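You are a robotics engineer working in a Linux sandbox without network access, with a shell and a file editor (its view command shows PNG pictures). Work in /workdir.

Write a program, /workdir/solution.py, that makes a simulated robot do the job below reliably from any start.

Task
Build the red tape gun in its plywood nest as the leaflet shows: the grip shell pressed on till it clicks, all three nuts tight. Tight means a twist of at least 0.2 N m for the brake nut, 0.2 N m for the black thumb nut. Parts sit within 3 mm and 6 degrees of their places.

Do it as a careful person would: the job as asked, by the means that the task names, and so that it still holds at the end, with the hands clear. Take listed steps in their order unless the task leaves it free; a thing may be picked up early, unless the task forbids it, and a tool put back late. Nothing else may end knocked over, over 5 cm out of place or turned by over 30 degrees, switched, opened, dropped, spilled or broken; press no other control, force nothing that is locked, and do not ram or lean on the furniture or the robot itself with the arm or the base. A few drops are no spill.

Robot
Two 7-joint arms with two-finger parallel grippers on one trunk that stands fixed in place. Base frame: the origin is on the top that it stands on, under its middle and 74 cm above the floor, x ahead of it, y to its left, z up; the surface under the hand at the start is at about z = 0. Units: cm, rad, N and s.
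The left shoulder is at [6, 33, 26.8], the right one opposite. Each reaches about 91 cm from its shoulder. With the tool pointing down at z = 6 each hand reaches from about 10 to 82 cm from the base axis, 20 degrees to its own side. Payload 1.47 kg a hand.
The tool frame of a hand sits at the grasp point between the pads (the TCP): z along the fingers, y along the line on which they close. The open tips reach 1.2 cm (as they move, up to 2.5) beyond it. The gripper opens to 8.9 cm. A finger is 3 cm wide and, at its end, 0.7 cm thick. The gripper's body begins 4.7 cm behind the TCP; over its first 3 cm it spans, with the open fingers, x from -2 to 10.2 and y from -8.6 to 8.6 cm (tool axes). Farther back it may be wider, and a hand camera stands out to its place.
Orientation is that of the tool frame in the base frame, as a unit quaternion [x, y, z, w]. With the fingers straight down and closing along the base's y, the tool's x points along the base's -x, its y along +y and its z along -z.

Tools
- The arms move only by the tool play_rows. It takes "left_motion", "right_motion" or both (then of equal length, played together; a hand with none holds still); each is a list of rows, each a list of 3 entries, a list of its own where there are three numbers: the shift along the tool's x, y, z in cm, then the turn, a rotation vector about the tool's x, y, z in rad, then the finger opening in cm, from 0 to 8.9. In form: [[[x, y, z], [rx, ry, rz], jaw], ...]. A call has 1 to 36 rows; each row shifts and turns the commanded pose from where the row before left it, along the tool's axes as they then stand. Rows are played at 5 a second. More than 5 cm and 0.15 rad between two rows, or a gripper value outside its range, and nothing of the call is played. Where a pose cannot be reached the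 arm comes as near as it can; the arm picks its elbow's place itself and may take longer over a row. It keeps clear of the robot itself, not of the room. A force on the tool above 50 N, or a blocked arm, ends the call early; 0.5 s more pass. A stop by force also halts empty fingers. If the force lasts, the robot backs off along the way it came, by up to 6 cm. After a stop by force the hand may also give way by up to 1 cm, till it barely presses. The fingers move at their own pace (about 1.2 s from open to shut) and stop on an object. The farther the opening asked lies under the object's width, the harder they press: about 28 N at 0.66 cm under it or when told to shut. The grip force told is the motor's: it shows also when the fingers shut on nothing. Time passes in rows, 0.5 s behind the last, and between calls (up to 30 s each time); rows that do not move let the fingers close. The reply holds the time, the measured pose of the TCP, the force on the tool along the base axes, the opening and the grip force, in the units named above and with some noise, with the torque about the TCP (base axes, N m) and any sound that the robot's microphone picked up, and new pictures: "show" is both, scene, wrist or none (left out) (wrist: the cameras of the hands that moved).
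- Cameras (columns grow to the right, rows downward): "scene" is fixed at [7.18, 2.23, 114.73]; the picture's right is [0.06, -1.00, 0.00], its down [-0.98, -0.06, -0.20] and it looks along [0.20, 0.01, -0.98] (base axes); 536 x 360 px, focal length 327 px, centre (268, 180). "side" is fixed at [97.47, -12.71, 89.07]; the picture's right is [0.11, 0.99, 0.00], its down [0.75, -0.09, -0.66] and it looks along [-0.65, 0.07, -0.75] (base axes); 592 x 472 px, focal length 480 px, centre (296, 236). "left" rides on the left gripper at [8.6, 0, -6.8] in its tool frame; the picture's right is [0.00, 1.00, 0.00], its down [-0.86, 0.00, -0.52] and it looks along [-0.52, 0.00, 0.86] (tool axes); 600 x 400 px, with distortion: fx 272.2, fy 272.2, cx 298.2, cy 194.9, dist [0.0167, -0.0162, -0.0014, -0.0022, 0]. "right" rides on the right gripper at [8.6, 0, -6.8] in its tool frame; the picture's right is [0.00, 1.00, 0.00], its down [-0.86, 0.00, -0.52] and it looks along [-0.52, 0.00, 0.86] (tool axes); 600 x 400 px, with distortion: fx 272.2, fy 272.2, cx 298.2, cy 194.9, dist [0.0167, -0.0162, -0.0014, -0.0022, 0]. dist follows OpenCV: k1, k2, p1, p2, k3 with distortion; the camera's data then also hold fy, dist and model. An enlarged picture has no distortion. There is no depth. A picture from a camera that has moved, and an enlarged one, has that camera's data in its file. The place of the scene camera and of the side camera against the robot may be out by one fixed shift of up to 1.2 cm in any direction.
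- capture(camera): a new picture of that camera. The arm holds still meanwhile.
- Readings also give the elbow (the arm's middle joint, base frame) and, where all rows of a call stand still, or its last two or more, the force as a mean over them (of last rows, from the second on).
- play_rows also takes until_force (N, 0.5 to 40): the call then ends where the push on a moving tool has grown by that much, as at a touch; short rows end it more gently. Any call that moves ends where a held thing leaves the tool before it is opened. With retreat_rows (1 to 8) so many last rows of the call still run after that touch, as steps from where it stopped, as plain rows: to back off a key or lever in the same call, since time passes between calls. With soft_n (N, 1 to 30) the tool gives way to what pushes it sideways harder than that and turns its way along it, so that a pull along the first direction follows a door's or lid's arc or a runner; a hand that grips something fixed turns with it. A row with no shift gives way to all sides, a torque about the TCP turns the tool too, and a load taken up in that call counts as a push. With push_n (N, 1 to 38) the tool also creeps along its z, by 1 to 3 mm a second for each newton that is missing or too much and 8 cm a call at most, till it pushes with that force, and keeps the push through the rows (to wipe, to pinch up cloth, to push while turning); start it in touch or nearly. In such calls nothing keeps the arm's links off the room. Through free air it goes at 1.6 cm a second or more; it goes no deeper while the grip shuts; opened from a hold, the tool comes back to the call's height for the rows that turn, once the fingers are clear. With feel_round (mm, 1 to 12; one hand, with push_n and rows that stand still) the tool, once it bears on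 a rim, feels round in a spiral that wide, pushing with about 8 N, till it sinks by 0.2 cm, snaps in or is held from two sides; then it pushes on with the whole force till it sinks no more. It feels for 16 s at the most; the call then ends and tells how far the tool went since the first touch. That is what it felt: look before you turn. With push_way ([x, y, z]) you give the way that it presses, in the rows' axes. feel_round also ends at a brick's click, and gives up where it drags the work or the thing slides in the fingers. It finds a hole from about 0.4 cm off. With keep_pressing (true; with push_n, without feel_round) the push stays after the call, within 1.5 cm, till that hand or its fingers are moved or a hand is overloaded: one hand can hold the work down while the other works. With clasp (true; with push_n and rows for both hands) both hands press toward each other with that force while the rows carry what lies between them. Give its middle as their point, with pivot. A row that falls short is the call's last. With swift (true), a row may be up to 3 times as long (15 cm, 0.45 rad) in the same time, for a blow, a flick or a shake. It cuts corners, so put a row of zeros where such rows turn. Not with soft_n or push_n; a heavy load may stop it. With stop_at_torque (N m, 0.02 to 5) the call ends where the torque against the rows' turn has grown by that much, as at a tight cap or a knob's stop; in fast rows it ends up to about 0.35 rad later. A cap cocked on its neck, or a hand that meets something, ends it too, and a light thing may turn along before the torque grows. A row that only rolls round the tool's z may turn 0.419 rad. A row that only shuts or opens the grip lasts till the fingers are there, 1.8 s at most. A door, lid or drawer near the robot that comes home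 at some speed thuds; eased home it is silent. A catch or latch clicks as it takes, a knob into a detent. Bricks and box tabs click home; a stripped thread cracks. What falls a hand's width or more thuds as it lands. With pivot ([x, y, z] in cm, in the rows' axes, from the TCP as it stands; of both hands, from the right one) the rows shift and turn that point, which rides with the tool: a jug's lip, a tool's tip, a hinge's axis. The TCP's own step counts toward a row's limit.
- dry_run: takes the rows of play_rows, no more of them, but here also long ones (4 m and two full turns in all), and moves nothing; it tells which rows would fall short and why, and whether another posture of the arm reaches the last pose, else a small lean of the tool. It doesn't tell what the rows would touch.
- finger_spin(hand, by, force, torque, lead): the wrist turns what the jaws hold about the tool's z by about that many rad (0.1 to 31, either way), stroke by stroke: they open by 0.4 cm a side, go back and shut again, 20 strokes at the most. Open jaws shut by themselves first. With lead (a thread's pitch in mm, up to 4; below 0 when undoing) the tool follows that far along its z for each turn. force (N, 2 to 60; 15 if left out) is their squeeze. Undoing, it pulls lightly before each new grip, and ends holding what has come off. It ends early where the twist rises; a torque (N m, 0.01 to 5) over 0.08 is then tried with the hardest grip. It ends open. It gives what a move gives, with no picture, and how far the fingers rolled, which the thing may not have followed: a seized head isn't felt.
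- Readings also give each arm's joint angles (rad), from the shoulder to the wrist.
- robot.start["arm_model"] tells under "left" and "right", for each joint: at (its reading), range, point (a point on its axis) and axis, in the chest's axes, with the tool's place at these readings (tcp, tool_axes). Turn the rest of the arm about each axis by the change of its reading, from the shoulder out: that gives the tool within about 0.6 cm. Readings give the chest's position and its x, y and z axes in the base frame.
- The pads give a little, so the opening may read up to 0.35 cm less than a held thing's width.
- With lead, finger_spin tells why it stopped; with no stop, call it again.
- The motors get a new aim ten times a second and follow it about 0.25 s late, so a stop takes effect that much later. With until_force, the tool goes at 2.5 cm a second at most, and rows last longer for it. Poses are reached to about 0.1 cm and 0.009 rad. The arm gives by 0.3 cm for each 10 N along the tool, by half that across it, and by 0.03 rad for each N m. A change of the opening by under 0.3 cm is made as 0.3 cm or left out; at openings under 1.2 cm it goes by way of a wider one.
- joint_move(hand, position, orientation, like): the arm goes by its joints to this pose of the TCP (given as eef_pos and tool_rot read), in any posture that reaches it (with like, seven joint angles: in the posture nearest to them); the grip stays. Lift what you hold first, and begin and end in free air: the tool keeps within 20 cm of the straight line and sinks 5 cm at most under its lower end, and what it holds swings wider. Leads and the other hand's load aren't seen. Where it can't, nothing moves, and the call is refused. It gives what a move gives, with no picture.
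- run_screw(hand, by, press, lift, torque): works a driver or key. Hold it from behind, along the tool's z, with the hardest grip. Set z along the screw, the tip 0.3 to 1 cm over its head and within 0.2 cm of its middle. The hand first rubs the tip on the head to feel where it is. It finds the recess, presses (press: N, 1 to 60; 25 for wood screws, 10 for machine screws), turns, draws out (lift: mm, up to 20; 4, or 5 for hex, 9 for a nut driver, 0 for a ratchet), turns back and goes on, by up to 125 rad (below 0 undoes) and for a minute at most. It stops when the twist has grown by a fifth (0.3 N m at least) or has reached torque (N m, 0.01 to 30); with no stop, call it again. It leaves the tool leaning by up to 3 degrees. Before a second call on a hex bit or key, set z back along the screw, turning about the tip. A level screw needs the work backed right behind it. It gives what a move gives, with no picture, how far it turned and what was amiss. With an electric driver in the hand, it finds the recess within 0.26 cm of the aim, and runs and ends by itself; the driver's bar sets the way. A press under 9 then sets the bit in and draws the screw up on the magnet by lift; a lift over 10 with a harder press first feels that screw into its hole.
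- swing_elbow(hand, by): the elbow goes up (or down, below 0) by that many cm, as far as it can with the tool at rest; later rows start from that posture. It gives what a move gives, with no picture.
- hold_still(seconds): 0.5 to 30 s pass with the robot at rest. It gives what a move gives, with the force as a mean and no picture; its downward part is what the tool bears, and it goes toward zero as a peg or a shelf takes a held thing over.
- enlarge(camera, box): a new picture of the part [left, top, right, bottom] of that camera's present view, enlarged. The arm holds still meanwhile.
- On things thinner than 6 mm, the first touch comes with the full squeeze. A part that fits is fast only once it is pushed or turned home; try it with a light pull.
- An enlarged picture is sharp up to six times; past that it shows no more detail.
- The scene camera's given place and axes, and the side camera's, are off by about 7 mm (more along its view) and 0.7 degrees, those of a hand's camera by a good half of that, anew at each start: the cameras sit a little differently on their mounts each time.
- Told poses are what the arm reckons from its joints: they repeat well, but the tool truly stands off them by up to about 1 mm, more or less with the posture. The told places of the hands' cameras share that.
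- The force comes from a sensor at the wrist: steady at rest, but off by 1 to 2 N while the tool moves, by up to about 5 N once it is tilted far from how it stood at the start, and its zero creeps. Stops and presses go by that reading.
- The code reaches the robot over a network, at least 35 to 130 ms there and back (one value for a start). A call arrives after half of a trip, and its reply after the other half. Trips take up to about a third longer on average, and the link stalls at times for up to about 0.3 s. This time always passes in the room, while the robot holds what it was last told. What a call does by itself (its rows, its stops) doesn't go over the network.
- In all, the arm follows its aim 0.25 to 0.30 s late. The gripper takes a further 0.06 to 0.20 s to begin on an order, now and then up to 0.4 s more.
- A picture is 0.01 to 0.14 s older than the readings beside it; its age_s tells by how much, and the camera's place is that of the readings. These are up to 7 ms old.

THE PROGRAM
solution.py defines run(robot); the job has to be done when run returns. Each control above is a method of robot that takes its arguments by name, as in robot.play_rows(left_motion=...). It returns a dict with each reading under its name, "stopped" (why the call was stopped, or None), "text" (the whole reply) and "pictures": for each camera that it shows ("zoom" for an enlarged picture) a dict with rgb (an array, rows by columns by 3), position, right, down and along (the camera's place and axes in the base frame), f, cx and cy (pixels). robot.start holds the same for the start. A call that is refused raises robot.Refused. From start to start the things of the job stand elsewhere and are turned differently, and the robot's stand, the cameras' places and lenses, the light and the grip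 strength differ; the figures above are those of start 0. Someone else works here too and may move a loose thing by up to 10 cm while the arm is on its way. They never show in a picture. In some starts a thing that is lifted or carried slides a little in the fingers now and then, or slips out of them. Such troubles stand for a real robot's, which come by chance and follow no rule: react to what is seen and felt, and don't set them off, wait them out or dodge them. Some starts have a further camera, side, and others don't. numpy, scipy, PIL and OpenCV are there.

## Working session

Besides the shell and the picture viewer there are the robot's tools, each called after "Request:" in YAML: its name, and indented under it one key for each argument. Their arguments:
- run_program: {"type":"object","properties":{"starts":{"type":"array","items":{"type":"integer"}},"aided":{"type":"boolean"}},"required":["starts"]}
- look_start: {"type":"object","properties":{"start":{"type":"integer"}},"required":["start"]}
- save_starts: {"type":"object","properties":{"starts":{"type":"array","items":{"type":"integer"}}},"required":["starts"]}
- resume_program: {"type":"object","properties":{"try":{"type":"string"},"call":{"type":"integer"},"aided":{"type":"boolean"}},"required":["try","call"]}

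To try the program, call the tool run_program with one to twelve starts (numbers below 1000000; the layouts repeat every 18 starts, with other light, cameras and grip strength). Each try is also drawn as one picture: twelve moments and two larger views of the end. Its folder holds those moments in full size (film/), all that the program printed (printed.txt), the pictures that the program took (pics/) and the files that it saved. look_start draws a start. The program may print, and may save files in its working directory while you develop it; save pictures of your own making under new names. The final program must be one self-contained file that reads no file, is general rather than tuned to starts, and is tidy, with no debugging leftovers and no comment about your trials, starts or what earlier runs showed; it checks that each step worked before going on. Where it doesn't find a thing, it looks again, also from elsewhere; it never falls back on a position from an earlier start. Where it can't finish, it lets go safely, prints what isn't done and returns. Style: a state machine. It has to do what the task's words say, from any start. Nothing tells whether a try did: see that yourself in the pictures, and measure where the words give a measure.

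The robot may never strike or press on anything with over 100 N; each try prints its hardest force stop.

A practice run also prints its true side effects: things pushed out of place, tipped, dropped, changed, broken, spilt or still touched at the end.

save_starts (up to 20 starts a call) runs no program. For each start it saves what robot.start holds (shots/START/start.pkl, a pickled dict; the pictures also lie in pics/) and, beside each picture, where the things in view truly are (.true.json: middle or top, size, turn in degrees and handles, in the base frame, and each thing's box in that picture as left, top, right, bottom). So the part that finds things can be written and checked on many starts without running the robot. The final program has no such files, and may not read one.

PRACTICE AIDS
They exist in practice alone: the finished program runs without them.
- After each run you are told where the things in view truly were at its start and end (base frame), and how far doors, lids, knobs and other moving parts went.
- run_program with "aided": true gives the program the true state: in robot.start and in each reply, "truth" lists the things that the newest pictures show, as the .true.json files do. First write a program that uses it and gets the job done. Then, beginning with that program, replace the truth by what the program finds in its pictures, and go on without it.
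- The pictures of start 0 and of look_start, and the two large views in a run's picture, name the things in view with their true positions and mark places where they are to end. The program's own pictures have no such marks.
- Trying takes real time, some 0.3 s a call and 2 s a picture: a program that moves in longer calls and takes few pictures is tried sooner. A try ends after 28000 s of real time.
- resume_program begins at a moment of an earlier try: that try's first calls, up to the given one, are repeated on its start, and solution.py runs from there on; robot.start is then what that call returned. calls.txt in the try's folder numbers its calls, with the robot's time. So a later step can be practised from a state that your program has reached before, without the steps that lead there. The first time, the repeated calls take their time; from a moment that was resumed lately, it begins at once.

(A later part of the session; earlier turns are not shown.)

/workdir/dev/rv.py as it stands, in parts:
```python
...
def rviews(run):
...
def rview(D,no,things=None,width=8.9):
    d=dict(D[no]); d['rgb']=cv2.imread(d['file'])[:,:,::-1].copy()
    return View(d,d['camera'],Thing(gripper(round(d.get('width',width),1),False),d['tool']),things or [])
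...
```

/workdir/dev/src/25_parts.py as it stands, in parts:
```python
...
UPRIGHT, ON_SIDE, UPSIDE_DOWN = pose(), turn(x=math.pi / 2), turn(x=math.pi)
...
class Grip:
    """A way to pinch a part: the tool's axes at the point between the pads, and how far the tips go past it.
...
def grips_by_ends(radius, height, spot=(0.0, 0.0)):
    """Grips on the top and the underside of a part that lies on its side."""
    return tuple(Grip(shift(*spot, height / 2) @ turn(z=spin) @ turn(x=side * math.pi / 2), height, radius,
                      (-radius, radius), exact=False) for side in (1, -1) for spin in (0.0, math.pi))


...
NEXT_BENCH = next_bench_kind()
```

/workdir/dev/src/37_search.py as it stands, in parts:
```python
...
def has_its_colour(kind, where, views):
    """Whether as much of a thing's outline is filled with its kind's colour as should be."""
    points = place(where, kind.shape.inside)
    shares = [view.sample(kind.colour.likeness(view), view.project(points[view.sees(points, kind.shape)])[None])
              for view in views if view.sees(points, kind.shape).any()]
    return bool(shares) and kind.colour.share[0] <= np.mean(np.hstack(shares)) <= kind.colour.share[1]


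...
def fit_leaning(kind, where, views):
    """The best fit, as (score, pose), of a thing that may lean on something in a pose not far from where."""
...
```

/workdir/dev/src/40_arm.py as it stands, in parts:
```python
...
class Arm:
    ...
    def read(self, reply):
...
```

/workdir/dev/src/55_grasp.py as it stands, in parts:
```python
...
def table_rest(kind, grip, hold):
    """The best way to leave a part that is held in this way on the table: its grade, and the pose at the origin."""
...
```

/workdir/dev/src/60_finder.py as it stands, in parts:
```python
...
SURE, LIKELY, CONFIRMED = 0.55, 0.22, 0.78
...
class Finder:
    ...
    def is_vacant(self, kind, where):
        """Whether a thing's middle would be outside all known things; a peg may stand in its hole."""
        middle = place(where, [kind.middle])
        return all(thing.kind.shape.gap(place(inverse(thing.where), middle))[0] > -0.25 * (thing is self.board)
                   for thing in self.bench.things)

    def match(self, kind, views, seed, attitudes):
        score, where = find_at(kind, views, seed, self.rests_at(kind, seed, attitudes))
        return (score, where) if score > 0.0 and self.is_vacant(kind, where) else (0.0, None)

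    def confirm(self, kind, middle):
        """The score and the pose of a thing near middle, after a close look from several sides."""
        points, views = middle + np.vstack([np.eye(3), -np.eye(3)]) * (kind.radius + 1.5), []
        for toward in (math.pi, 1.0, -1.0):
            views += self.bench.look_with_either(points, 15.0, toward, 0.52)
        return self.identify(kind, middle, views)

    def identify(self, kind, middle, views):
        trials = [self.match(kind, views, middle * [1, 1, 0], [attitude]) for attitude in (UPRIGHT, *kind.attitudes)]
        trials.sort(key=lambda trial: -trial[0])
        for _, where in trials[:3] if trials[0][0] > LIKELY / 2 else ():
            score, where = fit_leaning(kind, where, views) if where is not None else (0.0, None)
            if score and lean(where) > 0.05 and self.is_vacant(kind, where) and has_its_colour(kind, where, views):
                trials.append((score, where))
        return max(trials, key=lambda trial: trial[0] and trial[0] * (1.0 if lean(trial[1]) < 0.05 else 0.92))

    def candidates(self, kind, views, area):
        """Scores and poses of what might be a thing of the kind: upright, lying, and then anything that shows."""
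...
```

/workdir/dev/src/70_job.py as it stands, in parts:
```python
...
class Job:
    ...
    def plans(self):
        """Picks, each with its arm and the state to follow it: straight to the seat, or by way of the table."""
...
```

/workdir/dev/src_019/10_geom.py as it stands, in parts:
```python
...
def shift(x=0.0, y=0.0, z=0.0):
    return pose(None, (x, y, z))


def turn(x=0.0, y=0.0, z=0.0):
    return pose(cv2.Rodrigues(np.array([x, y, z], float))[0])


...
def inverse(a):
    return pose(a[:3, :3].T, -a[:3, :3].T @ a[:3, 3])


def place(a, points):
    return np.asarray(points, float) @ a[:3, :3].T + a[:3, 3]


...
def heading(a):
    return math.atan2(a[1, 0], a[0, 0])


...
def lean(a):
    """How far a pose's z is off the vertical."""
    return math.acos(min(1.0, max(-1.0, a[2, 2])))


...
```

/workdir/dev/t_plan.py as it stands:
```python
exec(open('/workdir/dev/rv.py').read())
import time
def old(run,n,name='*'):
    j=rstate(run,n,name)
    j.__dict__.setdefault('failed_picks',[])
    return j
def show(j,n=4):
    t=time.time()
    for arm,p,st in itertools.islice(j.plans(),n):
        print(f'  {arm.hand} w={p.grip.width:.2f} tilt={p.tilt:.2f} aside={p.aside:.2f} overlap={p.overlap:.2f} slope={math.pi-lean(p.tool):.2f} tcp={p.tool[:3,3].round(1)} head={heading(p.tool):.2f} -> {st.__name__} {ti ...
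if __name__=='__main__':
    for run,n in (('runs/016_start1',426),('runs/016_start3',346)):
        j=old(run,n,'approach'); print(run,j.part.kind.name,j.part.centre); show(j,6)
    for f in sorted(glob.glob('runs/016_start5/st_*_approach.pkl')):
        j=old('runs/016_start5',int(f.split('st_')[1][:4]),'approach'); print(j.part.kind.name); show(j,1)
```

```bash
cd /workdir && python - <<'E'
exec(open('/dev/stdin').read()) if False else None
def sub(path, *pairs):
    s=open(path).read()
    for a,b in pairs:
        assert s.count(a)==1,(path,a,s.count(a))
        s=s.replace(a,b)
    open(path,'w').write(s)
open('dev/sub.py','w').write('''def sub(path, *pairs):
    path='/workdir/dev/'+path
    s=open(path).read()
    for a,b in pairs:
        assert s.count(a)==1,(path,a,s.count(a))
        s=s.replace(a,b)
    open(path,'w').write(s)
''')
sub('dev/src/25_parts.py',('''    return tuple(Grip(shift(*spot, height / 2) @ turn(z=spin) @ turn(x=side * math.pi / 2), height, radius,
                      (-radius, radius), exact=False) for side in (1, -1) for spin in (0.0, math.pi))
''','''    return tuple(Grip(shift(*spot, height / 2) @ side, height, radius, (-radius, radius), exact=False)
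                 for side in (ON_SIDE, inverse(ON_SIDE)))
'''))
sub('dev/src/60_finder.py',('''        trials.sort(key=lambda trial: -trial[0])
        for _, where in trials[:3] if trials[0][0] > LIKELY / 2 else ():
            score, where = fit_leaning(kind, where, views) if where is not None else (0.0, None)
            if score and lean(where) > 0.05 and self.is_vacant(kind, where) and has_its_colour(kind, where, views):
                trials.append((score, where))
        return max(trials, key=lambda trial: trial[0] and trial[0] * (1.0 if lean(trial[1]) < 0.05 else 0.92))
''','''        trials = sorted((trial for trial in trials if trial[0] > 0.0), key=lambda trial: -trial[0])
        for score, where in [fit_leaning(kind, where, views) for _, where in trials[:3]]:
            if lean(where) > 0.05 and self.is_vacant(kind, where) and has_its_colour(kind, where, views):
                trials.append((score, where))
        return max(trials, key=lambda trial: trial[0] * (1.0 if lean(trial[1]) < 0.05 else 0.92), default=(0.0, None))
'''),('''        return self.identify(kind, middle, views)

    def identify(self, kind, middle, views):
''','''        return self.identify(kind, middle, views)

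    def identify(self, kind, middle, views):
        """The best fit of a kind in any attitude; an upright one is preferred if it is nearly as good."""
'''))
E
cat > dev/t_drop.py <<'E'
exec(open('/workdir/dev/t_plan.py').read().split("if __name__")[0])
def load(run,n,name='seek'):
    j=old(run,n,name); b=j.bench
    b.zones=[t for t in b.things if t.kind is NEXT_BENCH]; b.things[:]=[t for t in b.things if t.kind is not NEXT_BENCH]
    return j
def desc(k,r): return f'{r[0]:.2f} '+('' if r[1] is None else f'{place(r[1],k.middle).round(2)} up={r[1][2,:3].round(2)}')
if __name__=='__main__':
  for run,n,mid in (('runs/019_start6',343,(36.5,-26.1,2.3)),('runs/019_start3',254,(26,26.2,1)),('runs/019_start1',321,(35.5,-63.5,1))):
    j=load(run,n); D=rviews(run); j.bench.things.remove(j.part); k=j.part.kind
    nos=[d['no'] for d in D if d['state']==n]
    V=[rview(D,i,j.bench.things) for i in nos[:5]]
    t=time.time()
    for c in j.finder.candidates(k,V[:3],(np.array(mid[:2])-15,np.array(mid[:2])+15)): print('   cand',desc(k,c),round(time.time()-t))
    for a in (UPRIGHT,*k.attitudes): print('   att',desc(k,j.finder.match(k,V[3:],np.array(mid)*[1,1,0],[a])))
    t=time.time(); r=j.finder.identify(k,np.array(mid),V[3:]); print(run,k.name,desc(k,r),round(time.time()-t))
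    j.part.where=r[1]; j.bench.things.append(j.part); j.failed_picks=[]
    t=time.time()
    for arm,p,st in itertools.islice(j.plans(),6):
        g,rest=table_rest(k,p.grip,p.hold)
        print(f'  {arm.hand} w={p.grip.width:.2f} at={p.grip.axes[:2,3].round(1)} tilt={p.tilt:.2f} aside={p.aside:.2f} overlap={p.overlap:.2f} slope={math.pi-lean(p.tool):.2f} tcp={p.tool[:3,3].round(1)} head={heading(p.tool):.2f} -> {st.__name__} grade {g} lean {lean(rest):.2f} {time.time()-t:.1f}s')
E
python dev/t_drop.py
```

```text
   cand 0.36 [ 36.49 -26.06   2.28] up=[ 0. -0.  1.] 7
   cand 0.31 [ 36.22 -26.04   2.28] up=[0. 0. 1.] 7
   cand 0.30 [ 36.23 -26.03   2.28] up=[0. 0. 1.] 7
   cand 0.78 [ 36.36 -26.15   2.41] up=[-0.  0. -1.] 18
   cand 0.38 [ 36.48 -28.21   2.43] up=[ 0. -0. -1.] 22
   cand 0.00 [ 38.3  -32.3    0.82] up=[0. 0. 1.] 22
   cand 0.00 [ 41.1  -37.5    0.82] up=[0. 0. 1.] 22
   att 0.41 [ 36.48 -26.16   2.32] up=[-0. -0.  1.]
   att 0.76 [ 36.37 -26.16   2.37] up=[ 0.    0.01 -1.  ]
   att 0.35 [ 36.41 -26.36   2.94] up=[0.03 1.   0.09]
runs/019_start6 grip shell 0.76 [ 36.37 -26.16   2.38] up=[ 0.    0.01 -1.  ] 5
  right w=3.40 at=[-3.7  0. ] tilt=4.14 aside=0.00 overlap=1.50 slope=1.00 tcp=[ 36.7 -31.4   3.9] head=1.65 -> set_down grade 1 lean 1.22 5.6s
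  right w=3.40 at=[-3.7  0. ] tilt=4.14 aside=0.50 overlap=1.60 slope=1.00 tcp=[ 36.7 -31.2   3.9] head=1.65 -> set_down grade 1 lean 1.22 5.6s
  right w=3.40 at=[-2.  0.] tilt=4.14 aside=0.00 overlap=1.50 slope=1.00 tcp=[ 36.6 -29.7   3.9] head=1.65 -> set_down grade 1 lean 1.22 5.6s
  right w=3.40 at=[-3.7  0. ] tilt=4.14 aside=1.00 overlap=1.46 slope=1.00 tcp=[ 36.7 -30.9   4.1] head=1.65 -> set_down grade 1 lean 1.22 5.6s
  right w=3.40 at=[-3.7  0. ] tilt=3.44 aside=0.00 overlap=1.58 slope=0.30 tcp=[ 36.6 -30.4   4.1] head=1.64 -> set_down grade 2 lean 1.87 5.7s
  right w=3.40 at=[-3.7  0. ] tilt=-3.44 aside=0.00 overlap=1.58 slope=0.30 tcp=[ 36.6 -30.4   4.1] head=-1.51 -> set_down grade 2 lean 1.87 5.7s
   cand 0.45 [25.95 26.22  1.16] up=[ 0.01 -1.    0.  ] 21
   cand 0.41 [26.37 26.45  0.58] up=[0.23 0.97 0.01] 21
   cand 0.29 [24.93 25.65  1.32] up=[-0.1  -1.    0.01] 21
   cand 0.00 [24.2 28.8  2.5] up=[0. 0. 1.] 21
   cand 0.00 [27.8 23.2  2.5] up=[0. 0. 1.] 21
   att 0.00 
   att 0.53 [26.58 26.6   0.57] up=[0.3  0.95 0.02]
   att 0.63 [26.02 26.24  1.08] up=[ 0. -1. -0.]
   att 0.00 
runs/019_start3 tape guide 0.63 [26.02 26.24  1.08] up=[ 0. -1. -0.] 5
  right w=4.54 at=[1.7 0. ] tilt=1.28 aside=0.00 overlap=0.94 slope=0.30 tcp=[25.3 27.4  2.9] head=2.08 -> set_down grade 1 lean 0.28 3.3s
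  right w=4.54 at=[1.7 0. ] tilt=1.28 aside=-0.50 overlap=0.96 slope=0.30 tcp=[25.6 27.   2.9] head=2.08 -> set_down grade 1 lean 0.28 3.3s
  right w=4.54 at=[1.7 0. ] tilt=1.28 aside=0.50 overlap=0.86 slope=0.30 tcp=[25.1 27.9  2.9] head=2.08 -> set_down grade 1 lean 0.28 3.3s
  right w=4.54 at=[1.7 0. ] tilt=1.28 aside=-1.00 overlap=0.96 slope=0.30 tcp=[25.8 26.6  2.9] head=2.08 -> set_down grade 1 lean 0.28 3.3s
  right w=4.54 at=[1.7 0. ] tilt=1.58 aside=0.00 overlap=2.80 slope=0.00 tcp=[25.5 27.2  2.5] head=2.08 -> set_down grade 2 lean 1.58 3.4s
  right w=4.54 at=[1.7 0. ] tilt=1.58 aside=0.50 overlap=2.32 slope=0.00 tcp=[25.2 27.6  2.5] head=2.08 -> set_down grade 2 lean 1.58 3.4s
   cand 0.42 [ 35.49 -63.34   0.92] up=[ 0. -0.  1.] 5
   cand 0.42 [ 35.49 -63.34   0.92] up=[ 0. -0.  1.] 5
   cand 0.28 [ 35.66 -65.24   0.83] up=[ 0. -0.  1.] 5
   cand 0.44 [ 35.49 -63.4    0.88] up=[ 0.01  0.12 -0.99] 12
   cand 0.44 [ 35.49 -63.39   0.88] up=[ 0.01  0.12 -0.99] 12
   cand 0.34 [ 35.81 -65.29   0.86] up=[-0.01 -0.23 -0.97] 12
   cand 0.00 [ 36.5  -66.9    0.82] up=[0. 0. 1.] 12
   cand 0.00 [ 34.9  -61.3    0.82] up=[0. 0. 1.] 12
   att 0.64 [ 35.5  -63.44   0.91] up=[ 0. -0.  1.]
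   att 0.53 [ 35.49 -63.46   0.74] up=[-0.   -0.18 -0.98]
   att 0.00 
runs/019_start1 grip shell 0.64 [ 35.5  -63.44   0.91] up=[ 0. -0.  1.] 3
  right w=3.40 at=[2. 0.] tilt=0.00 aside=0.00 overlap=1.06 slope=0.00 tcp=[ 35.2 -61.5   3.1] head=-1.43 -> carry grade 0 lean 0.00 0.2s
  right w=3.40 at=[2. 0.] tilt=-0.00 aside=0.00 overlap=1.22 slope=0.00 tcp=[ 35.2 -61.5   2.9] head=1.71 -> carry grade 0 lean 0.00 0.2s
  right w=3.40 at=[2. 0.] tilt=0.00 aside=0.50 overlap=1.06 slope=0.00 tcp=[ 35.3 -62.    3.1] head=-1.43 -> carry grade 0 lean 0.00 0.3s
  right w=3.40 at=[2. 0.] tilt=0.00 aside=-0.50 overlap=1.06 slope=0.00 tcp=[ 35.1 -61.    3.1] head=-1.43 -> carry grade 0 lean 0.00 0.3s
  right w=3.40 at=[2. 0.] tilt=0.00 aside=0.00 overlap=1.06 slope=0.00 tcp=[ 35.2 -61.5   3.1] head=-1.43 -> set_down grade 0 lean 0.00 0.3s
  right w=3.40 at=[2. 0.] tilt=-0.00 aside=0.00 overlap=1.22 slope=0.00 tcp=[ 35.2 -61.5   2.9] head=1.71 -> set_down grade 0 lean 0.00 0.3s
```

```bash
cd /workdir && ls && wc -l dev/src/*.py
```

```text
all_truth.txt
dev
pics
runs
shots
show.py
solution.py
start0
  221 dev/src/10_geom.py
   45 dev/src/20_frame.py
  260 dev/src/25_parts.py
  158 dev/src/30_view.py
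   38 dev/src/35_fit.py
  119 dev/src/37_search.py
  168 dev/src/40_arm.py
  144 dev/src/50_bench.py
  136 dev/src/55_grasp.py
  209 dev/src/60_finder.py
  507 dev/src/70_job.py
 2005 total
```

```bash
cd /workdir && cat dev/src/00*.py dev/src/10_geom.py dev/src/20_frame.py 2>/dev/null
```

```text
import functools
import itertools
import math
from dataclasses import dataclass

import cv2
import numpy as np
from scipy.optimize import least_squares
from scipy.spatial.transform import Rotation

UP = np.array([0.0, 0.0, 1.0])
FULL_TURN = 2 * math.pi


# ---------------------------------------------------------------- poses (4 x 4 matrices, cm)

def pose(rotation=None, position=(0.0, 0.0, 0.0)):
    result = np.eye(4)
    if rotation is not None:
        result[:3, :3] = rotation
    result[:3, 3] = position
    return result


def shift(x=0.0, y=0.0, z=0.0):
    return pose(None, (x, y, z))


def turn(x=0.0, y=0.0, z=0.0):
    return pose(cv2.Rodrigues(np.array([x, y, z], float))[0])


def twist(values):
    """The pose of three shifts and a rotation vector."""
    return shift(*values[:3]) @ turn(*values[3:6])


def inverse(a):
    return pose(a[:3, :3].T, -a[:3, :3].T @ a[:3, 3])


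def place(a, points):
    return np.asarray(points, float) @ a[:3, :3].T + a[:3, 3]


def rotation_between(a, b):
    """The rotation vector from pose a to pose b, in a's axes."""
    return Rotation.from_matrix(a[:3, :3].T @ b[:3, :3]).as_rotvec()


def angle_between(a, b):
    return float(np.linalg.norm(rotation_between(a, b)))


def distance(a, b):
    return float(np.linalg.norm(a[:3, 3] - b[:3, 3]))


def blend(a, b, share):
    turned = a @ turn(*(share * rotation_between(a, b)))
    return pose(turned[:3, :3], (1 - share) * a[:3, 3] + share * b[:3, 3])


def in_steps(waypoints, step, swing):
    """The poses after the first waypoint, at most step and swing apart."""
    poses = []
    for a, b in zip(waypoints, waypoints[1:]):
        count = math.ceil(max(distance(a, b) / step, angle_between(a, b) / swing, 1e-6))
        poses += [blend(a, b, (index + 1) / count) for index in range(count)]
    return poses


def heading(a):
    return math.atan2(a[1, 0], a[0, 0])


def wrap(angle):
    return (angle + math.pi) % FULL_TURN - math.pi


def lean(a):
    """How far a pose's z is off the vertical."""
    return math.acos(min(1.0, max(-1.0, a[2, 2])))


def unit(vectors):
    vectors = np.asarray(vectors, float)
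    return vectors / np.maximum(np.linalg.norm(vectors, axis=-1, keepdims=True), 1e-9)


def ring(centre, radius, count=16):
    angles = np.arange(count) * FULL_TURN / count
    return np.asarray(centre, float) + radius * np.c_[np.cos(angles), np.sin(angles)]


def rectangle(x0, x1, y0, y1):
    return np.array([[x0, y0], [x1, y0], [x1, y1], [x0, y1]], float)


def stadium(half_span, radius, count=7):
    """The outline round two circles at y = +-half_span."""
    angles = np.linspace(0, math.pi, count)
    end = np.c_[radius * np.cos(angles), half_span + radius * np.sin(angles)]
    return np.vstack([end, -end])


def strip(a, b, width):
    """The outline of a wall from a to b."""
    a, b = np.asarray(a, float), np.asarray(b, float)
    side = unit([a[1] - b[1], b[0] - a[0]]) * width / 2
    return np.array([a - side, b - side, b + side, a + side])


def at_height(outline, z):
    return np.c_[outline, np.full(len(outline), z)]


# ---------------------------------------------------------------- shapes

class Shape:
    """A rigid thing: edges that a camera can see, and convex blocks that hide and collide."""

    def __init__(self, spacing=0.25):
        self.spacing = spacing
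        self.points = np.zeros((0, 3))
        self.tangents = np.zeros((0, 3))
        self.red = np.zeros(0, bool)
        self.rod_points = np.zeros((0, 4))
        self.planes = np.zeros((0, 1, 4))
        self.hulls = []
        self.corners = np.zeros((0, 3))
        self.skin = np.zeros((0, 3))

    def _add_edge(self, points, tangents):
        self.points = np.vstack([self.points, points])
        self.tangents = np.vstack([self.tangents, unit(tangents)])
        self.red = np.r_[self.red, np.zeros(len(points), bool)]
        return self

    def mark_red(self):
        """The edges so far run anticlockwise round a red face."""
        self.red[:] = True
        return self

    def _steps(self, length, least=1):
        count = max(least, round(length / self.spacing))
        return (np.arange(count) + 0.5) / count

    def line(self, a, b):
        a, b = np.asarray(a, float), np.asarray(b, float)
        steps = self._steps(np.linalg.norm(b - a))[:, None]
        return self._add_edge(a + steps * (b - a), np.tile(b - a, (len(steps), 1)))

    def path(self, outline, z, closed=True):
        corners = at_height(outline, z)
        for a, b in list(zip(corners, np.roll(corners, -1, 0)))[:None if closed else -1]:
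            self.line(a, b)
        return self

    def circle(self, centre, radius, z, start=0.0, sweep=FULL_TURN):
        angles = start + sweep * self._steps(radius * sweep, round(2 * sweep))
        outward = np.c_[np.cos(angles), np.sin(angles)]
        return self._add_edge(at_height(np.asarray(centre) + radius * outward, z),
                              at_height(outward[:, ::-1] * [-1, 1], 0.0))

    def rod(self, centre, radius, z0, z1):
        """The two sides of an upright cylinder, whose places depend on the viewer."""
        heights = z0 + (z1 - z0) * self._steps((z1 - z0) / 1.5)
        rows = [[*centre, z, side * radius] for z in heights for side in (-1, 1)]
        self.rod_points = np.vstack([self.rod_points, rows])
        return self

    def block(self, outline, z0, z1):
        """An upright convex prism; the outline runs anticlockwise."""
        outline = np.asarray(outline, float)
        normals = unit((np.roll(outline, -1, 0) - outline)[:, ::-1] * [1, -1])
        sides = np.c_[normals, np.zeros(len(outline)), -(normals * outline).sum(1)]
        planes = np.vstack([sides, [0, 0, 1, -z1], [0, 0, -1, z0]])
        faces = max(len(planes), self.planes.shape[1])
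        self.planes = np.array([np.resize(block, (faces, 4)) for block in (*self.planes, planes)])
        bottom, top = at_height(outline, z0), at_height(outline, z1)
        self.hulls.append(np.vstack([bottom, top]))
        self.corners = np.vstack(self.hulls)
        for a, b in (*zip(top, bottom), *zip(top, np.roll(top, 1, 0))):
            count = math.ceil(np.linalg.norm(b - a) / max(0.8, 2 * self.spacing))
            self.skin = np.vstack([self.skin, np.linspace(a, b, count, endpoint=False)])
        return self

    def cylinder(self, centre, radius, z0, z1):
        self.circle(centre, radius, z0).circle(centre, radius, z1).rod(centre, radius, z0, z1)
        return self.block(ring(centre, radius), z0, z1)

    def inside(self):
        """Some points spread through the blocks."""
        points = np.random.default_rng(0).uniform(self.corners.min(0), self.corners.max(0), (3000, 3))
        return points[self.gap(points) < -0.02][:80]

    def edges(self, eye):
        """Edge points, tangents and red marks for a viewer at eye, hidden ones included."""
        axis, radius = self.rod_points[:, :3], self.rod_points[:, 3:]
        toward = (eye - axis) * [1, 1, 0]
        sine = np.clip(radius / np.maximum(np.linalg.norm(toward, axis=1, keepdims=True), 1e-6), -1, 1)
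        toward = unit(toward)
        sides = axis + radius * (sine * toward + np.sqrt(1 - sine ** 2) * np.cross(UP, toward))
        return (np.vstack([self.points, sides]), np.vstack([self.tangents, np.tile(UP, (len(sides), 1))]),
                np.r_[self.red, np.zeros(len(sides), bool)])

    def hides(self, points, eye, margin=-0.015):
        """Which points lie behind one of the blocks, grown by margin, as seen from eye."""
        normals, offsets = self.planes[..., :3], self.planes[..., 3:] - margin
        near = normals @ points.T + offsets
        change = near - (normals @ eye)[..., None] - offsets
        share = near / np.where(np.abs(change) < 1e-9, 1e-9, change)
        enter = np.where(change > -1e-9, share, 0.0).max(1)
        leave = np.where(change > -1e-9, 1.0, share).min(1)
        return (np.maximum(enter, 0.0) < np.minimum(leave, 1.0)).any(0)

    def gap(self, points):
        """For each point, no more than its distance from the blocks; negative inside."""
        return (self.planes[..., :3] @ points.T + self.planes[..., 3:]).max(1).min(0)


# ---------------------------------------------------------------- the frame and its nest
# The frame's axes: the origin is on the table under the spindle, y runs along the grip, z is up.

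FRAME_TOP = 1.2
NEST_TOP = 1.4
NEST_OUTLINE = rectangle(-4.97, 14.78, -8.88, 20.25)
GRIP_MIDDLE, GRIP_TOP, STUD_SPAN = (1.2, 12.5), 2.6, 3.3
SPINDLE, SPINDLE_TOP = (0.0, 0.0), 9.0
POSTS, POST_TOP = ((6.4, 6.2), (8.2, -3.6)), 7.9
ROLLER_PIN, ROLLER_PIN_TOP = (9.2, 1.2), 7.0
GUIDE_PINS, WIPER_PINS, THIN_PIN_TOP = ((8.4, 4.6), (10.6, 3.8)), ((10.8, -1.4), (11.4, -3.0)), 5.2
FRAME_OUTLINE = np.array([
    [2.09, -1.62], [6.33, -2.4], [6.86, -2.72], [7.22, -4.11], [7.64, -4.55], [8.26, -4.7], [11.69, -4.06],
    [12.26, -3.68], [12.51, -3.08], [11.7, 3.85], [11.52, 4.35], [11.01, 4.82], [7.46, 6.85], [6.81, 7.31],
    [3.02, 8.26]])


def frame_shape():
    shape = Shape(0.2)
    shape.path(FRAME_OUTLINE, FRAME_TOP, closed=False).line((-0.07, 7.09, FRAME_TOP), (-0.8, 2.53, FRAME_TOP))
    shape.circle(SPINDLE, 2.57, FRAME_TOP, 1.95, 3.55).mark_red()
    for a, b in zip(FRAME_OUTLINE[:-1], FRAME_OUTLINE[1:]):
        beside = 0.3 * unit([b[1] - a[1], a[0] - b[0]])
        shape.block(strip(a + beside, b + beside, 0.36), 1.0, NEST_TOP)
    shape.path(stadium(4.13, 1.57, 13) + GRIP_MIDDLE, GRIP_TOP)
    shape.block(stadium(4.1, 1.6) + GRIP_MIDDLE, FRAME_TOP, GRIP_TOP)
    for along in (-STUD_SPAN, STUD_SPAN):
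        stud = np.add(GRIP_MIDDLE, (0, along))
        shape.circle(stud, 0.29, 3.48).block(ring(stud, 0.35, 8), GRIP_TOP, 3.4)
    pins = [(SPINDLE, 0.4, SPINDLE_TOP), (ROLLER_PIN, 0.3, ROLLER_PIN_TOP)]
    pins += [(post, 0.3, POST_TOP) for post in POSTS]
    pins += [(pin, 0.2, THIN_PIN_TOP) for pin in GUIDE_PINS + WIPER_PINS]
    for centre, radius, top in pins:
        shape.circle(centre, radius - 0.1, top).rod(centre, radius, FRAME_TOP + 0.2, top - 0.3)
        shape.block(ring(centre, radius, 8), FRAME_TOP, top - 0.1)
    return shape


def nest_shape():
    shape = Shape(0.5).path(NEST_OUTLINE, NEST_TOP - 0.02)
    for screw in ((9.0, -7.59), (-3.68, -7.59), (-3.68, 18.94)):
        shape.circle(screw, 0.39, NEST_TOP + 0.07)
    return shape.block(NEST_OUTLINE, 0.0, FRAME_TOP - 0.1)
```

```bash
cd /workdir && cat dev/src/25_parts.py
```

```text
# ---------------------------------------------------------------- the parts
# A part's origin is the middle of its (first) hole on its underside; z is up when it is fitted.

UPRIGHT, ON_SIDE, UPSIDE_DOWN = pose(), turn(x=math.pi / 2), turn(x=math.pi)


@dataclass(eq=False)
class Grip:
    """A way to pinch a part: the tool's axes at the point between the pads, and how far the tips go past it.

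    The pads bear on the stretch bearing of the z of these axes, one of them stagger further along x, and may sit
    up to slack off. play is how much wider the fingers come. A grip that is not exact only serves to move the part.
    """
    axes: np.ndarray
    width: float
    depth: float
    bearing: tuple
    stagger: float = 0.0
    slack: float = 1.0
    play: float = 1.2
    exact: bool = True


@dataclass
class Colour:
    """Bounds of the hue, the saturation, the brightness, and the share of a thing that has this colour."""
    hue: tuple = (-9.0, 9.0)
    saturation: tuple = (-1.0, 9.0)
    brightness: tuple = (-9.0, 9.0)
    share: tuple = (0.4, 1.0)

    def likeness(self, view):
        result = 1.0
        for tint, (low, high) in zip(view.tints, (self.hue, self.saturation, self.brightness)):
            result = result * np.clip(0.5 + np.minimum(tint - low, high - tint) / 0.15, 0.0, 1.0)
        return result


RED = Colour((-0.8, -0.25), (0.3, 9.0))
GREEN = Colour((0.8, 2.4), (0.18, 9.0))
BLUE = Colour((2.8, 3.9), (0.15, 9.0), share=(0.1, 1.0))
YELLOW = Colour((0.2, 0.55), (0.75, 9.0), share=(0.62, 1.0))
BRASS_CORE = Colour((0.2, 0.55), (0.7, 9.0), share=(0.04, 0.6))
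WOOD = Colour((-0.05, 0.3), (0.33, 0.75))
CREAM = Colour((-0.15, 0.45), (0.05, 0.33), share=(0.3, 1.0))
ANY_COLOUR = Colour()
BLACK = Colour(saturation=(-1.0, 0.3), brightness=(-9.0, -0.2))


@dataclass(eq=False)
class Kind:
    """A kind of thing.

    It looks the same after a turn by period about its z (0: after any turn), and upside down if two_way.
    perch is the height of the rest it is supplied on; attitudes are the ways in which it can lie, if not upright.
    clarity is the score that a right fit in a close view usually gets.
    """
    name: str
    shape: Shape
    colour: Colour = None
    period: float = FULL_TURN
    grips: tuple = ()
    two_way: bool = False
    perch: float = 0.0
    attitudes: tuple = ()
    clarity: float = 0.6

    def __post_init__(self):
        low, high = self.shape.corners.min(0), self.shape.corners.max(0)
        self.middle = (low + high) / 2
        self.radius = float(np.linalg.norm(self.shape.corners - self.middle, axis=1).max())

    def resting(self, attitude=UPRIGHT, floor=0.0):
        """The pose in this attitude with the middle over the origin and the foot on the floor."""
        where = pose(attitude[:3, :3]) @ shift(*-self.middle)
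        return shift(z=floor - place(where, self.shape.corners)[:, 2].min()) @ where


@dataclass(eq=False)
class Thing:
    kind: Kind
    where: np.ndarray

    @property
    def centre(self):
        return place(self.where, self.kind.middle)

    @property
    def corners(self):
        return place(self.where, self.kind.shape.corners)


def grip_on(spot, across, width, heights, **more):
    """A grip from above; heights are the two ends of the side that it bears on, and where the tips go."""
    low, high, tips = heights
    across, middle = unit([*across, 0.0]), (max(low, tips) + high) / 2
    axes = pose(np.c_[np.cross(UP, across), across, -UP], (*spot, middle))
    return Grip(axes, width, middle - tips, (middle - high, middle - low), **more)


def grips_round(width, heights, offset=0.0, **more):
    """Grips from every side of a round part, offset from its axis where they take its wall."""
    return tuple(grip_on(offset * way, way, width, heights, **more) for way in ring((0, 0), 1.0, 24))


def grips_across(spot, way, width, heights, stagger=0.0, **more):
    return tuple(grip_on(spot, side * np.array(way), width, heights, stagger=side * stagger, **more)
                 for side in (1, -1))


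def grips_by_ends(radius, height, spot=(0.0, 0.0)):
    """Grips on the top and the underside of a part that lies on its side."""
    return tuple(Grip(shift(*spot, height / 2) @ side, height, radius, (-radius, radius), exact=False)
                 for side in (ON_SIDE, inverse(ON_SIDE)))


def tube_kind(name, colour, radius, hole, height, grips, **more):
    shape = Shape(min(0.2, radius / 4)).cylinder((0, 0), radius, 0.0, height)
    shape.circle((0, 0), hole, height).circle((0, 0), hole, 0.0)
    if more.get("attitudes"):
        grips += grips_by_ends(radius, height)
    return Kind(name, shape, colour, 0.0, grips, two_way=True, **more)


def nut_kind(name, colour, hole):
    outward = ring((0, 0), 1.0, 72)
    lobes = 0.07 * np.cos(np.arange(72) * FULL_TURN / 6)[:, None] * outward
    shape = Shape(0.12).path(1.19 * outward + lobes, 1.5).path(1.25 * outward + lobes, 0.34)
    shape.block(ring((0, 0), 1.17), 0.34, 1.48).block(ring((0, 0), 0.75, 8), 0.0, 0.34)
    shape.circle((0, 0), 0.75, 1.5).circle((0, 0), hole, 1.5)
    shape.circle((0, 0), 0.75, 0.0).circle((0, 0), hole, 0.0)
    grips = grips_round(2.58, (0.34, 1.5, 0.25)) + grips_by_ends(0.75, 1.5)
    return Kind(name, shape, colour, FULL_TURN / 12, grips, attitudes=(ON_SIDE, UPSIDE_DOWN))


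def blade_kind(name, colour, span, bend, tip):
    """Two tubes, span apart and joined by a web, with a bent tail on the second."""
    height, shape = 5.0, Shape(0.15)
    for centre in ((0, 0), (span, 0)):
        shape.cylinder(centre, 0.55, 0.0, height).circle(centre, 0.25, height).circle(centre, 0.25, 0.0)
    root = np.array([span, 0]) + 0.53 * unit(np.subtract(bend, (span, 0)))
    for wall in (strip((0.53, 0), (span - 0.53, 0), 0.25), strip(root, bend, 0.17), strip(bend, tip, 0.17)):
        shape.block(wall, 0.0, height)
        for z in (0.0, height):
            shape.path(wall[:2], z, closed=False).path(wall[2:], z, closed=False)
    shape.rod(tip, 0.085, 0.0, height)
    grips = grips_across((span / 2, 0), (0, 1), 1.1, (0.0, height, 3.0), slack=1.35 - span / 2)
    grips += grips_across(((tip[0] - 0.47) / 2, 0), (1, 0), tip[0] + 0.63, (0.0, height, 2.2), tip[1], exact=False)
    grips += grips_by_ends(0.55, height, (span / 2, 0))
    on_tail = ON_SIDE @ turn(z=max(0.0, -math.atan2(tip[1] + 0.47, tip[0])))
    return Kind(name, shape, colour, FULL_TURN, grips, attitudes=(on_tail, inverse(ON_SIDE), UPSIDE_DOWN))


def shell_kind():
    top, foot, body = (stadium(4.1, *more)[::-1, ::-1] for more in ((1.56, 13), (1.7, 13), (1.66,)))
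    shape = Shape(0.25).path(top, 1.75).path(foot, 0.05).block(body, 0.05, 1.7)
    shape.circle((STUD_SPAN, 0), 0.4, 0.0).circle((-STUD_SPAN, 0), 0.4, 0.0)
    grips = ()
    for spot in ((0.0, 0.0), (2.0, 0.0), (-2.0, 0.0), (3.7, 0.0), (-3.7, 0.0)):
        grips += grips_across(spot, (0, 1), 3.4, (0.0, 1.6, 0.4), exact=abs(spot[0]) < 3.0)
        grips += grips_by_ends(1.5, 1.75, spot)
    return Kind("grip shell", shape, BLACK, math.pi, grips, attitudes=(UPSIDE_DOWN, ON_SIDE), clarity=0.42)


def plate_kind():
    outline = np.array([
        [-3.01, 6.06], [-3.37, 5.92], [-3.68, 5.64], [-3.85, 5.28], [-3.87, 4.76], [-3.45, 2.45], [-2.92, 1.43],
        [-2.52, 0.12], [-2.4, -1.31], [-2.52, -2.5], [-2.11, -4.8], [-1.95, -5.34], [-1.55, -5.74], [-1.2, -5.87],
        [-0.79, -5.88], [2.39, -5.28], [2.69, -5.17], [3.01, -4.94], [3.26, -4.59], [3.32, -3.97], [2.56, 2.55],
        [2.38, 3.12], [1.91, 3.59], [-2.47, 6.04], [-2.68, 6.08]])
    shape = Shape(0.2).path(outline, 0.3)
    for hole, radius in ((POSTS[0], 0.36), (POSTS[1], 0.36), (ROLLER_PIN, 0.39)):
        shape.circle(np.subtract(hole, ROLLER_PIN), radius, 0.3)
    shape.block(outline[[0, 3, 5, 6, 20, 22]], 0.0, 0.28).block(outline[[6, 8, 11, 14, 17, 19, 20]], 0.0, 0.28)
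    grips = grips_across((0.2, -0.3), (0.993, 0.116), 5.4, (0.0, 0.3, -0.35), slack=0.0)
    grips += grips_across((0.275, -2.17), (0.993, 0.116), 5.6, (0.0, 0.3, -0.35), exact=False)
    return Kind("side plate", shape, RED, FULL_TURN, grips, perch=1.2, attitudes=(UPSIDE_DOWN,))


def hub_kind():
    shape = Shape(0.25).circle((0, 0), 4.3, 0.15).block(ring((0, 0), 4.3), 0.0, 0.13)
    shape.cylinder((0, 0), 3.66, 0.15, 2.95).circle((0, 0), 3.52, 2.95)
    shape.circle((0, 0), 1.1, 4.0).circle((0, 0), 0.45, 4.0).rod((0, 0), 1.1, 3.0, 4.0)
    shape.block(ring((0, 0), 1.1), 2.95, 4.0)
    shape.circle((0, 0), 0.45, 0.0)
    grips = grips_round(2.2, (3.0, 4.0, 3.15), slack=0.0) + grips_round(7.32, (0.15, 2.95, 1.6), slack=0.0)
    grips += tuple(Grip(turn(z=spin), 8.6, 1.5, (0.0, 0.15), exact=False) for spin in np.arange(24) * FULL_TURN / 24)
    return Kind("tape hub", shape, BLACK, 0.0, grips, attitudes=(turn(x=2.9), turn(x=1.79)), clarity=0.42)


def roll_kind():
    height, outer, inner = 4.8, ring((0, 0), 4.6), ring((0, 0), 3.87)
    shape = Shape(0.3).rod((0, 0), 4.6, 0.0, height)
    for radius in (4.6, 4.01, 3.8):
        shape.circle((0, 0), radius, height).circle((0, 0), radius, 0.0)
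    for index in range(len(outer)):
        shape.block([inner[index - 1], outer[index - 1], outer[index], inner[index]], 0.0, height)
    grips = grips_round(1.11, (0.0, height, 3.3), offset=4.05, slack=0.0) + grips_by_ends(4.6, height)
    return Kind("tape roll", shape, BLUE, 0.0, grips, two_way=True, attitudes=(ON_SIDE,))


def board_kind():
    outline = rectangle(-11.75, 11.75, -9.5, 9.5)
    shape = Shape(0.4).path(outline, BOARD_TOP).block(outline, 0.0, BOARD_TOP - 0.02)
    for peg in ((8.7, 6.5), (8.7, 0.5), (8.7, -5.95), (-0.3, 6.0), (1.2, -1.45), (-8.3, 0.1)):
        shape.block(ring(peg, 0.22, 6), BOARD_TOP, 2.4)
    for pedestal, radius, rim in (((-8.3, 6.0), 1.2, 1.8), ((-8.3, -5.75), 0.8, 1.1)):
        shape.block(ring(pedestal, radius, 8), BOARD_TOP, 1.75).circle(pedestal, rim, 2.2)
    return Kind("peg board", shape, WOOD, math.pi)


def plate_rest_kind():
    shape = Shape(0.4).block(rectangle(-0.4, 0.4, -2.55, 2.55), 0.0, 1.15)
    for bar in (rectangle(-3.9, 3.9, 2.55, 3.3), rectangle(-3.9, 3.9, -3.3, -2.55)):
        shape.block(bar, 0.0, 1.15)
    return Kind("plate rest", shape)


def leaflet_kind():
    """The leaflet on its stand; its own y is up and its z runs along its foot."""
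    foot, top, half = (0.0, 0.1), (13.9, 26.3), 21.0
    corners = [(*foot, -half), (*foot, half), (*top, half), (*top, -half)]
    shape = Shape(0.8).block([(0.05, 0.0), (19.3, 0.0), (14.0, 26.3)], -half, half)
    for a, b in zip(corners, corners[1:] + corners[:1]):
        shape.line(a, b)
    return Kind("leaflet", shape)


def next_bench_kind():
    """The space to keep out of on the right of this job's area, from the frame's middle: the next job stands there."""
    shape = Shape(1.0).block(rectangle(-14.0, 6.0, -100.0, -SIDEWAYS - 1.0), 0.0, 8.5)
    return Kind("next bench", shape.block(rectangle(12.0, 34.0, -100.0, -SIDEWAYS - 9.0), 0.0, 27.0))


SIDEWAYS = 49.0
LYING = (ON_SIDE, turn(x=1.19))
BOARD_TOP = 1.0
SHELL = shell_kind()
WIPER = blade_kind("tape wiper", GREEN, 1.709, (3.73, -0.24), (6.17, 0.04))
GUIDE = blade_kind("tape guide", ANY_COLOUR, 2.341, (3.39, -0.76), (3.91, -1.73))
ROLLER = tube_kind("rubber roller", ANY_COLOUR, 1.4, 0.35, 5.0, grips_round(2.8, (0.0, 5.0, 3.0), play=1.0),
                   attitudes=LYING)
SLEEVE = tube_kind("spacer sleeve", CREAM, 0.65, 0.35, 5.2, grips_round(1.3, (0.0, 5.2, 3.2)), attitudes=LYING)
PLATE = plate_kind()
THUMB_NUT = nut_kind("black thumb nut", BRASS_CORE, 0.33)
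PAD = tube_kind("brake pad", CREAM, 1.8, 0.45, 0.4, grips_round(3.6, (0.0, 0.4, -0.2)), perch=1.8)
HUB = hub_kind()
ROLL = roll_kind()
SPRING = tube_kind("brake spring", ANY_COLOUR, 0.68, 0.52, 1.2, grips_round(1.36, (0.0, 1.2, 0.2)),
                   attitudes=(ON_SIDE,), clarity=0.55)
WASHER = tube_kind("brass washer", YELLOW, 1.1, 0.45, 0.4, grips_round(2.2, (0.0, 0.4, -0.2)), perch=1.8)
BRAKE_NUT = nut_kind("brake nut", YELLOW, 0.43)
FRAME = Kind("frame", frame_shape(), RED)
NEST = Kind("nest", nest_shape())
BOARD = board_kind()
PLATE_REST = plate_rest_kind()
LEAFLET = leaflet_kind()
NEXT_BENCH = next_bench_kind()
```

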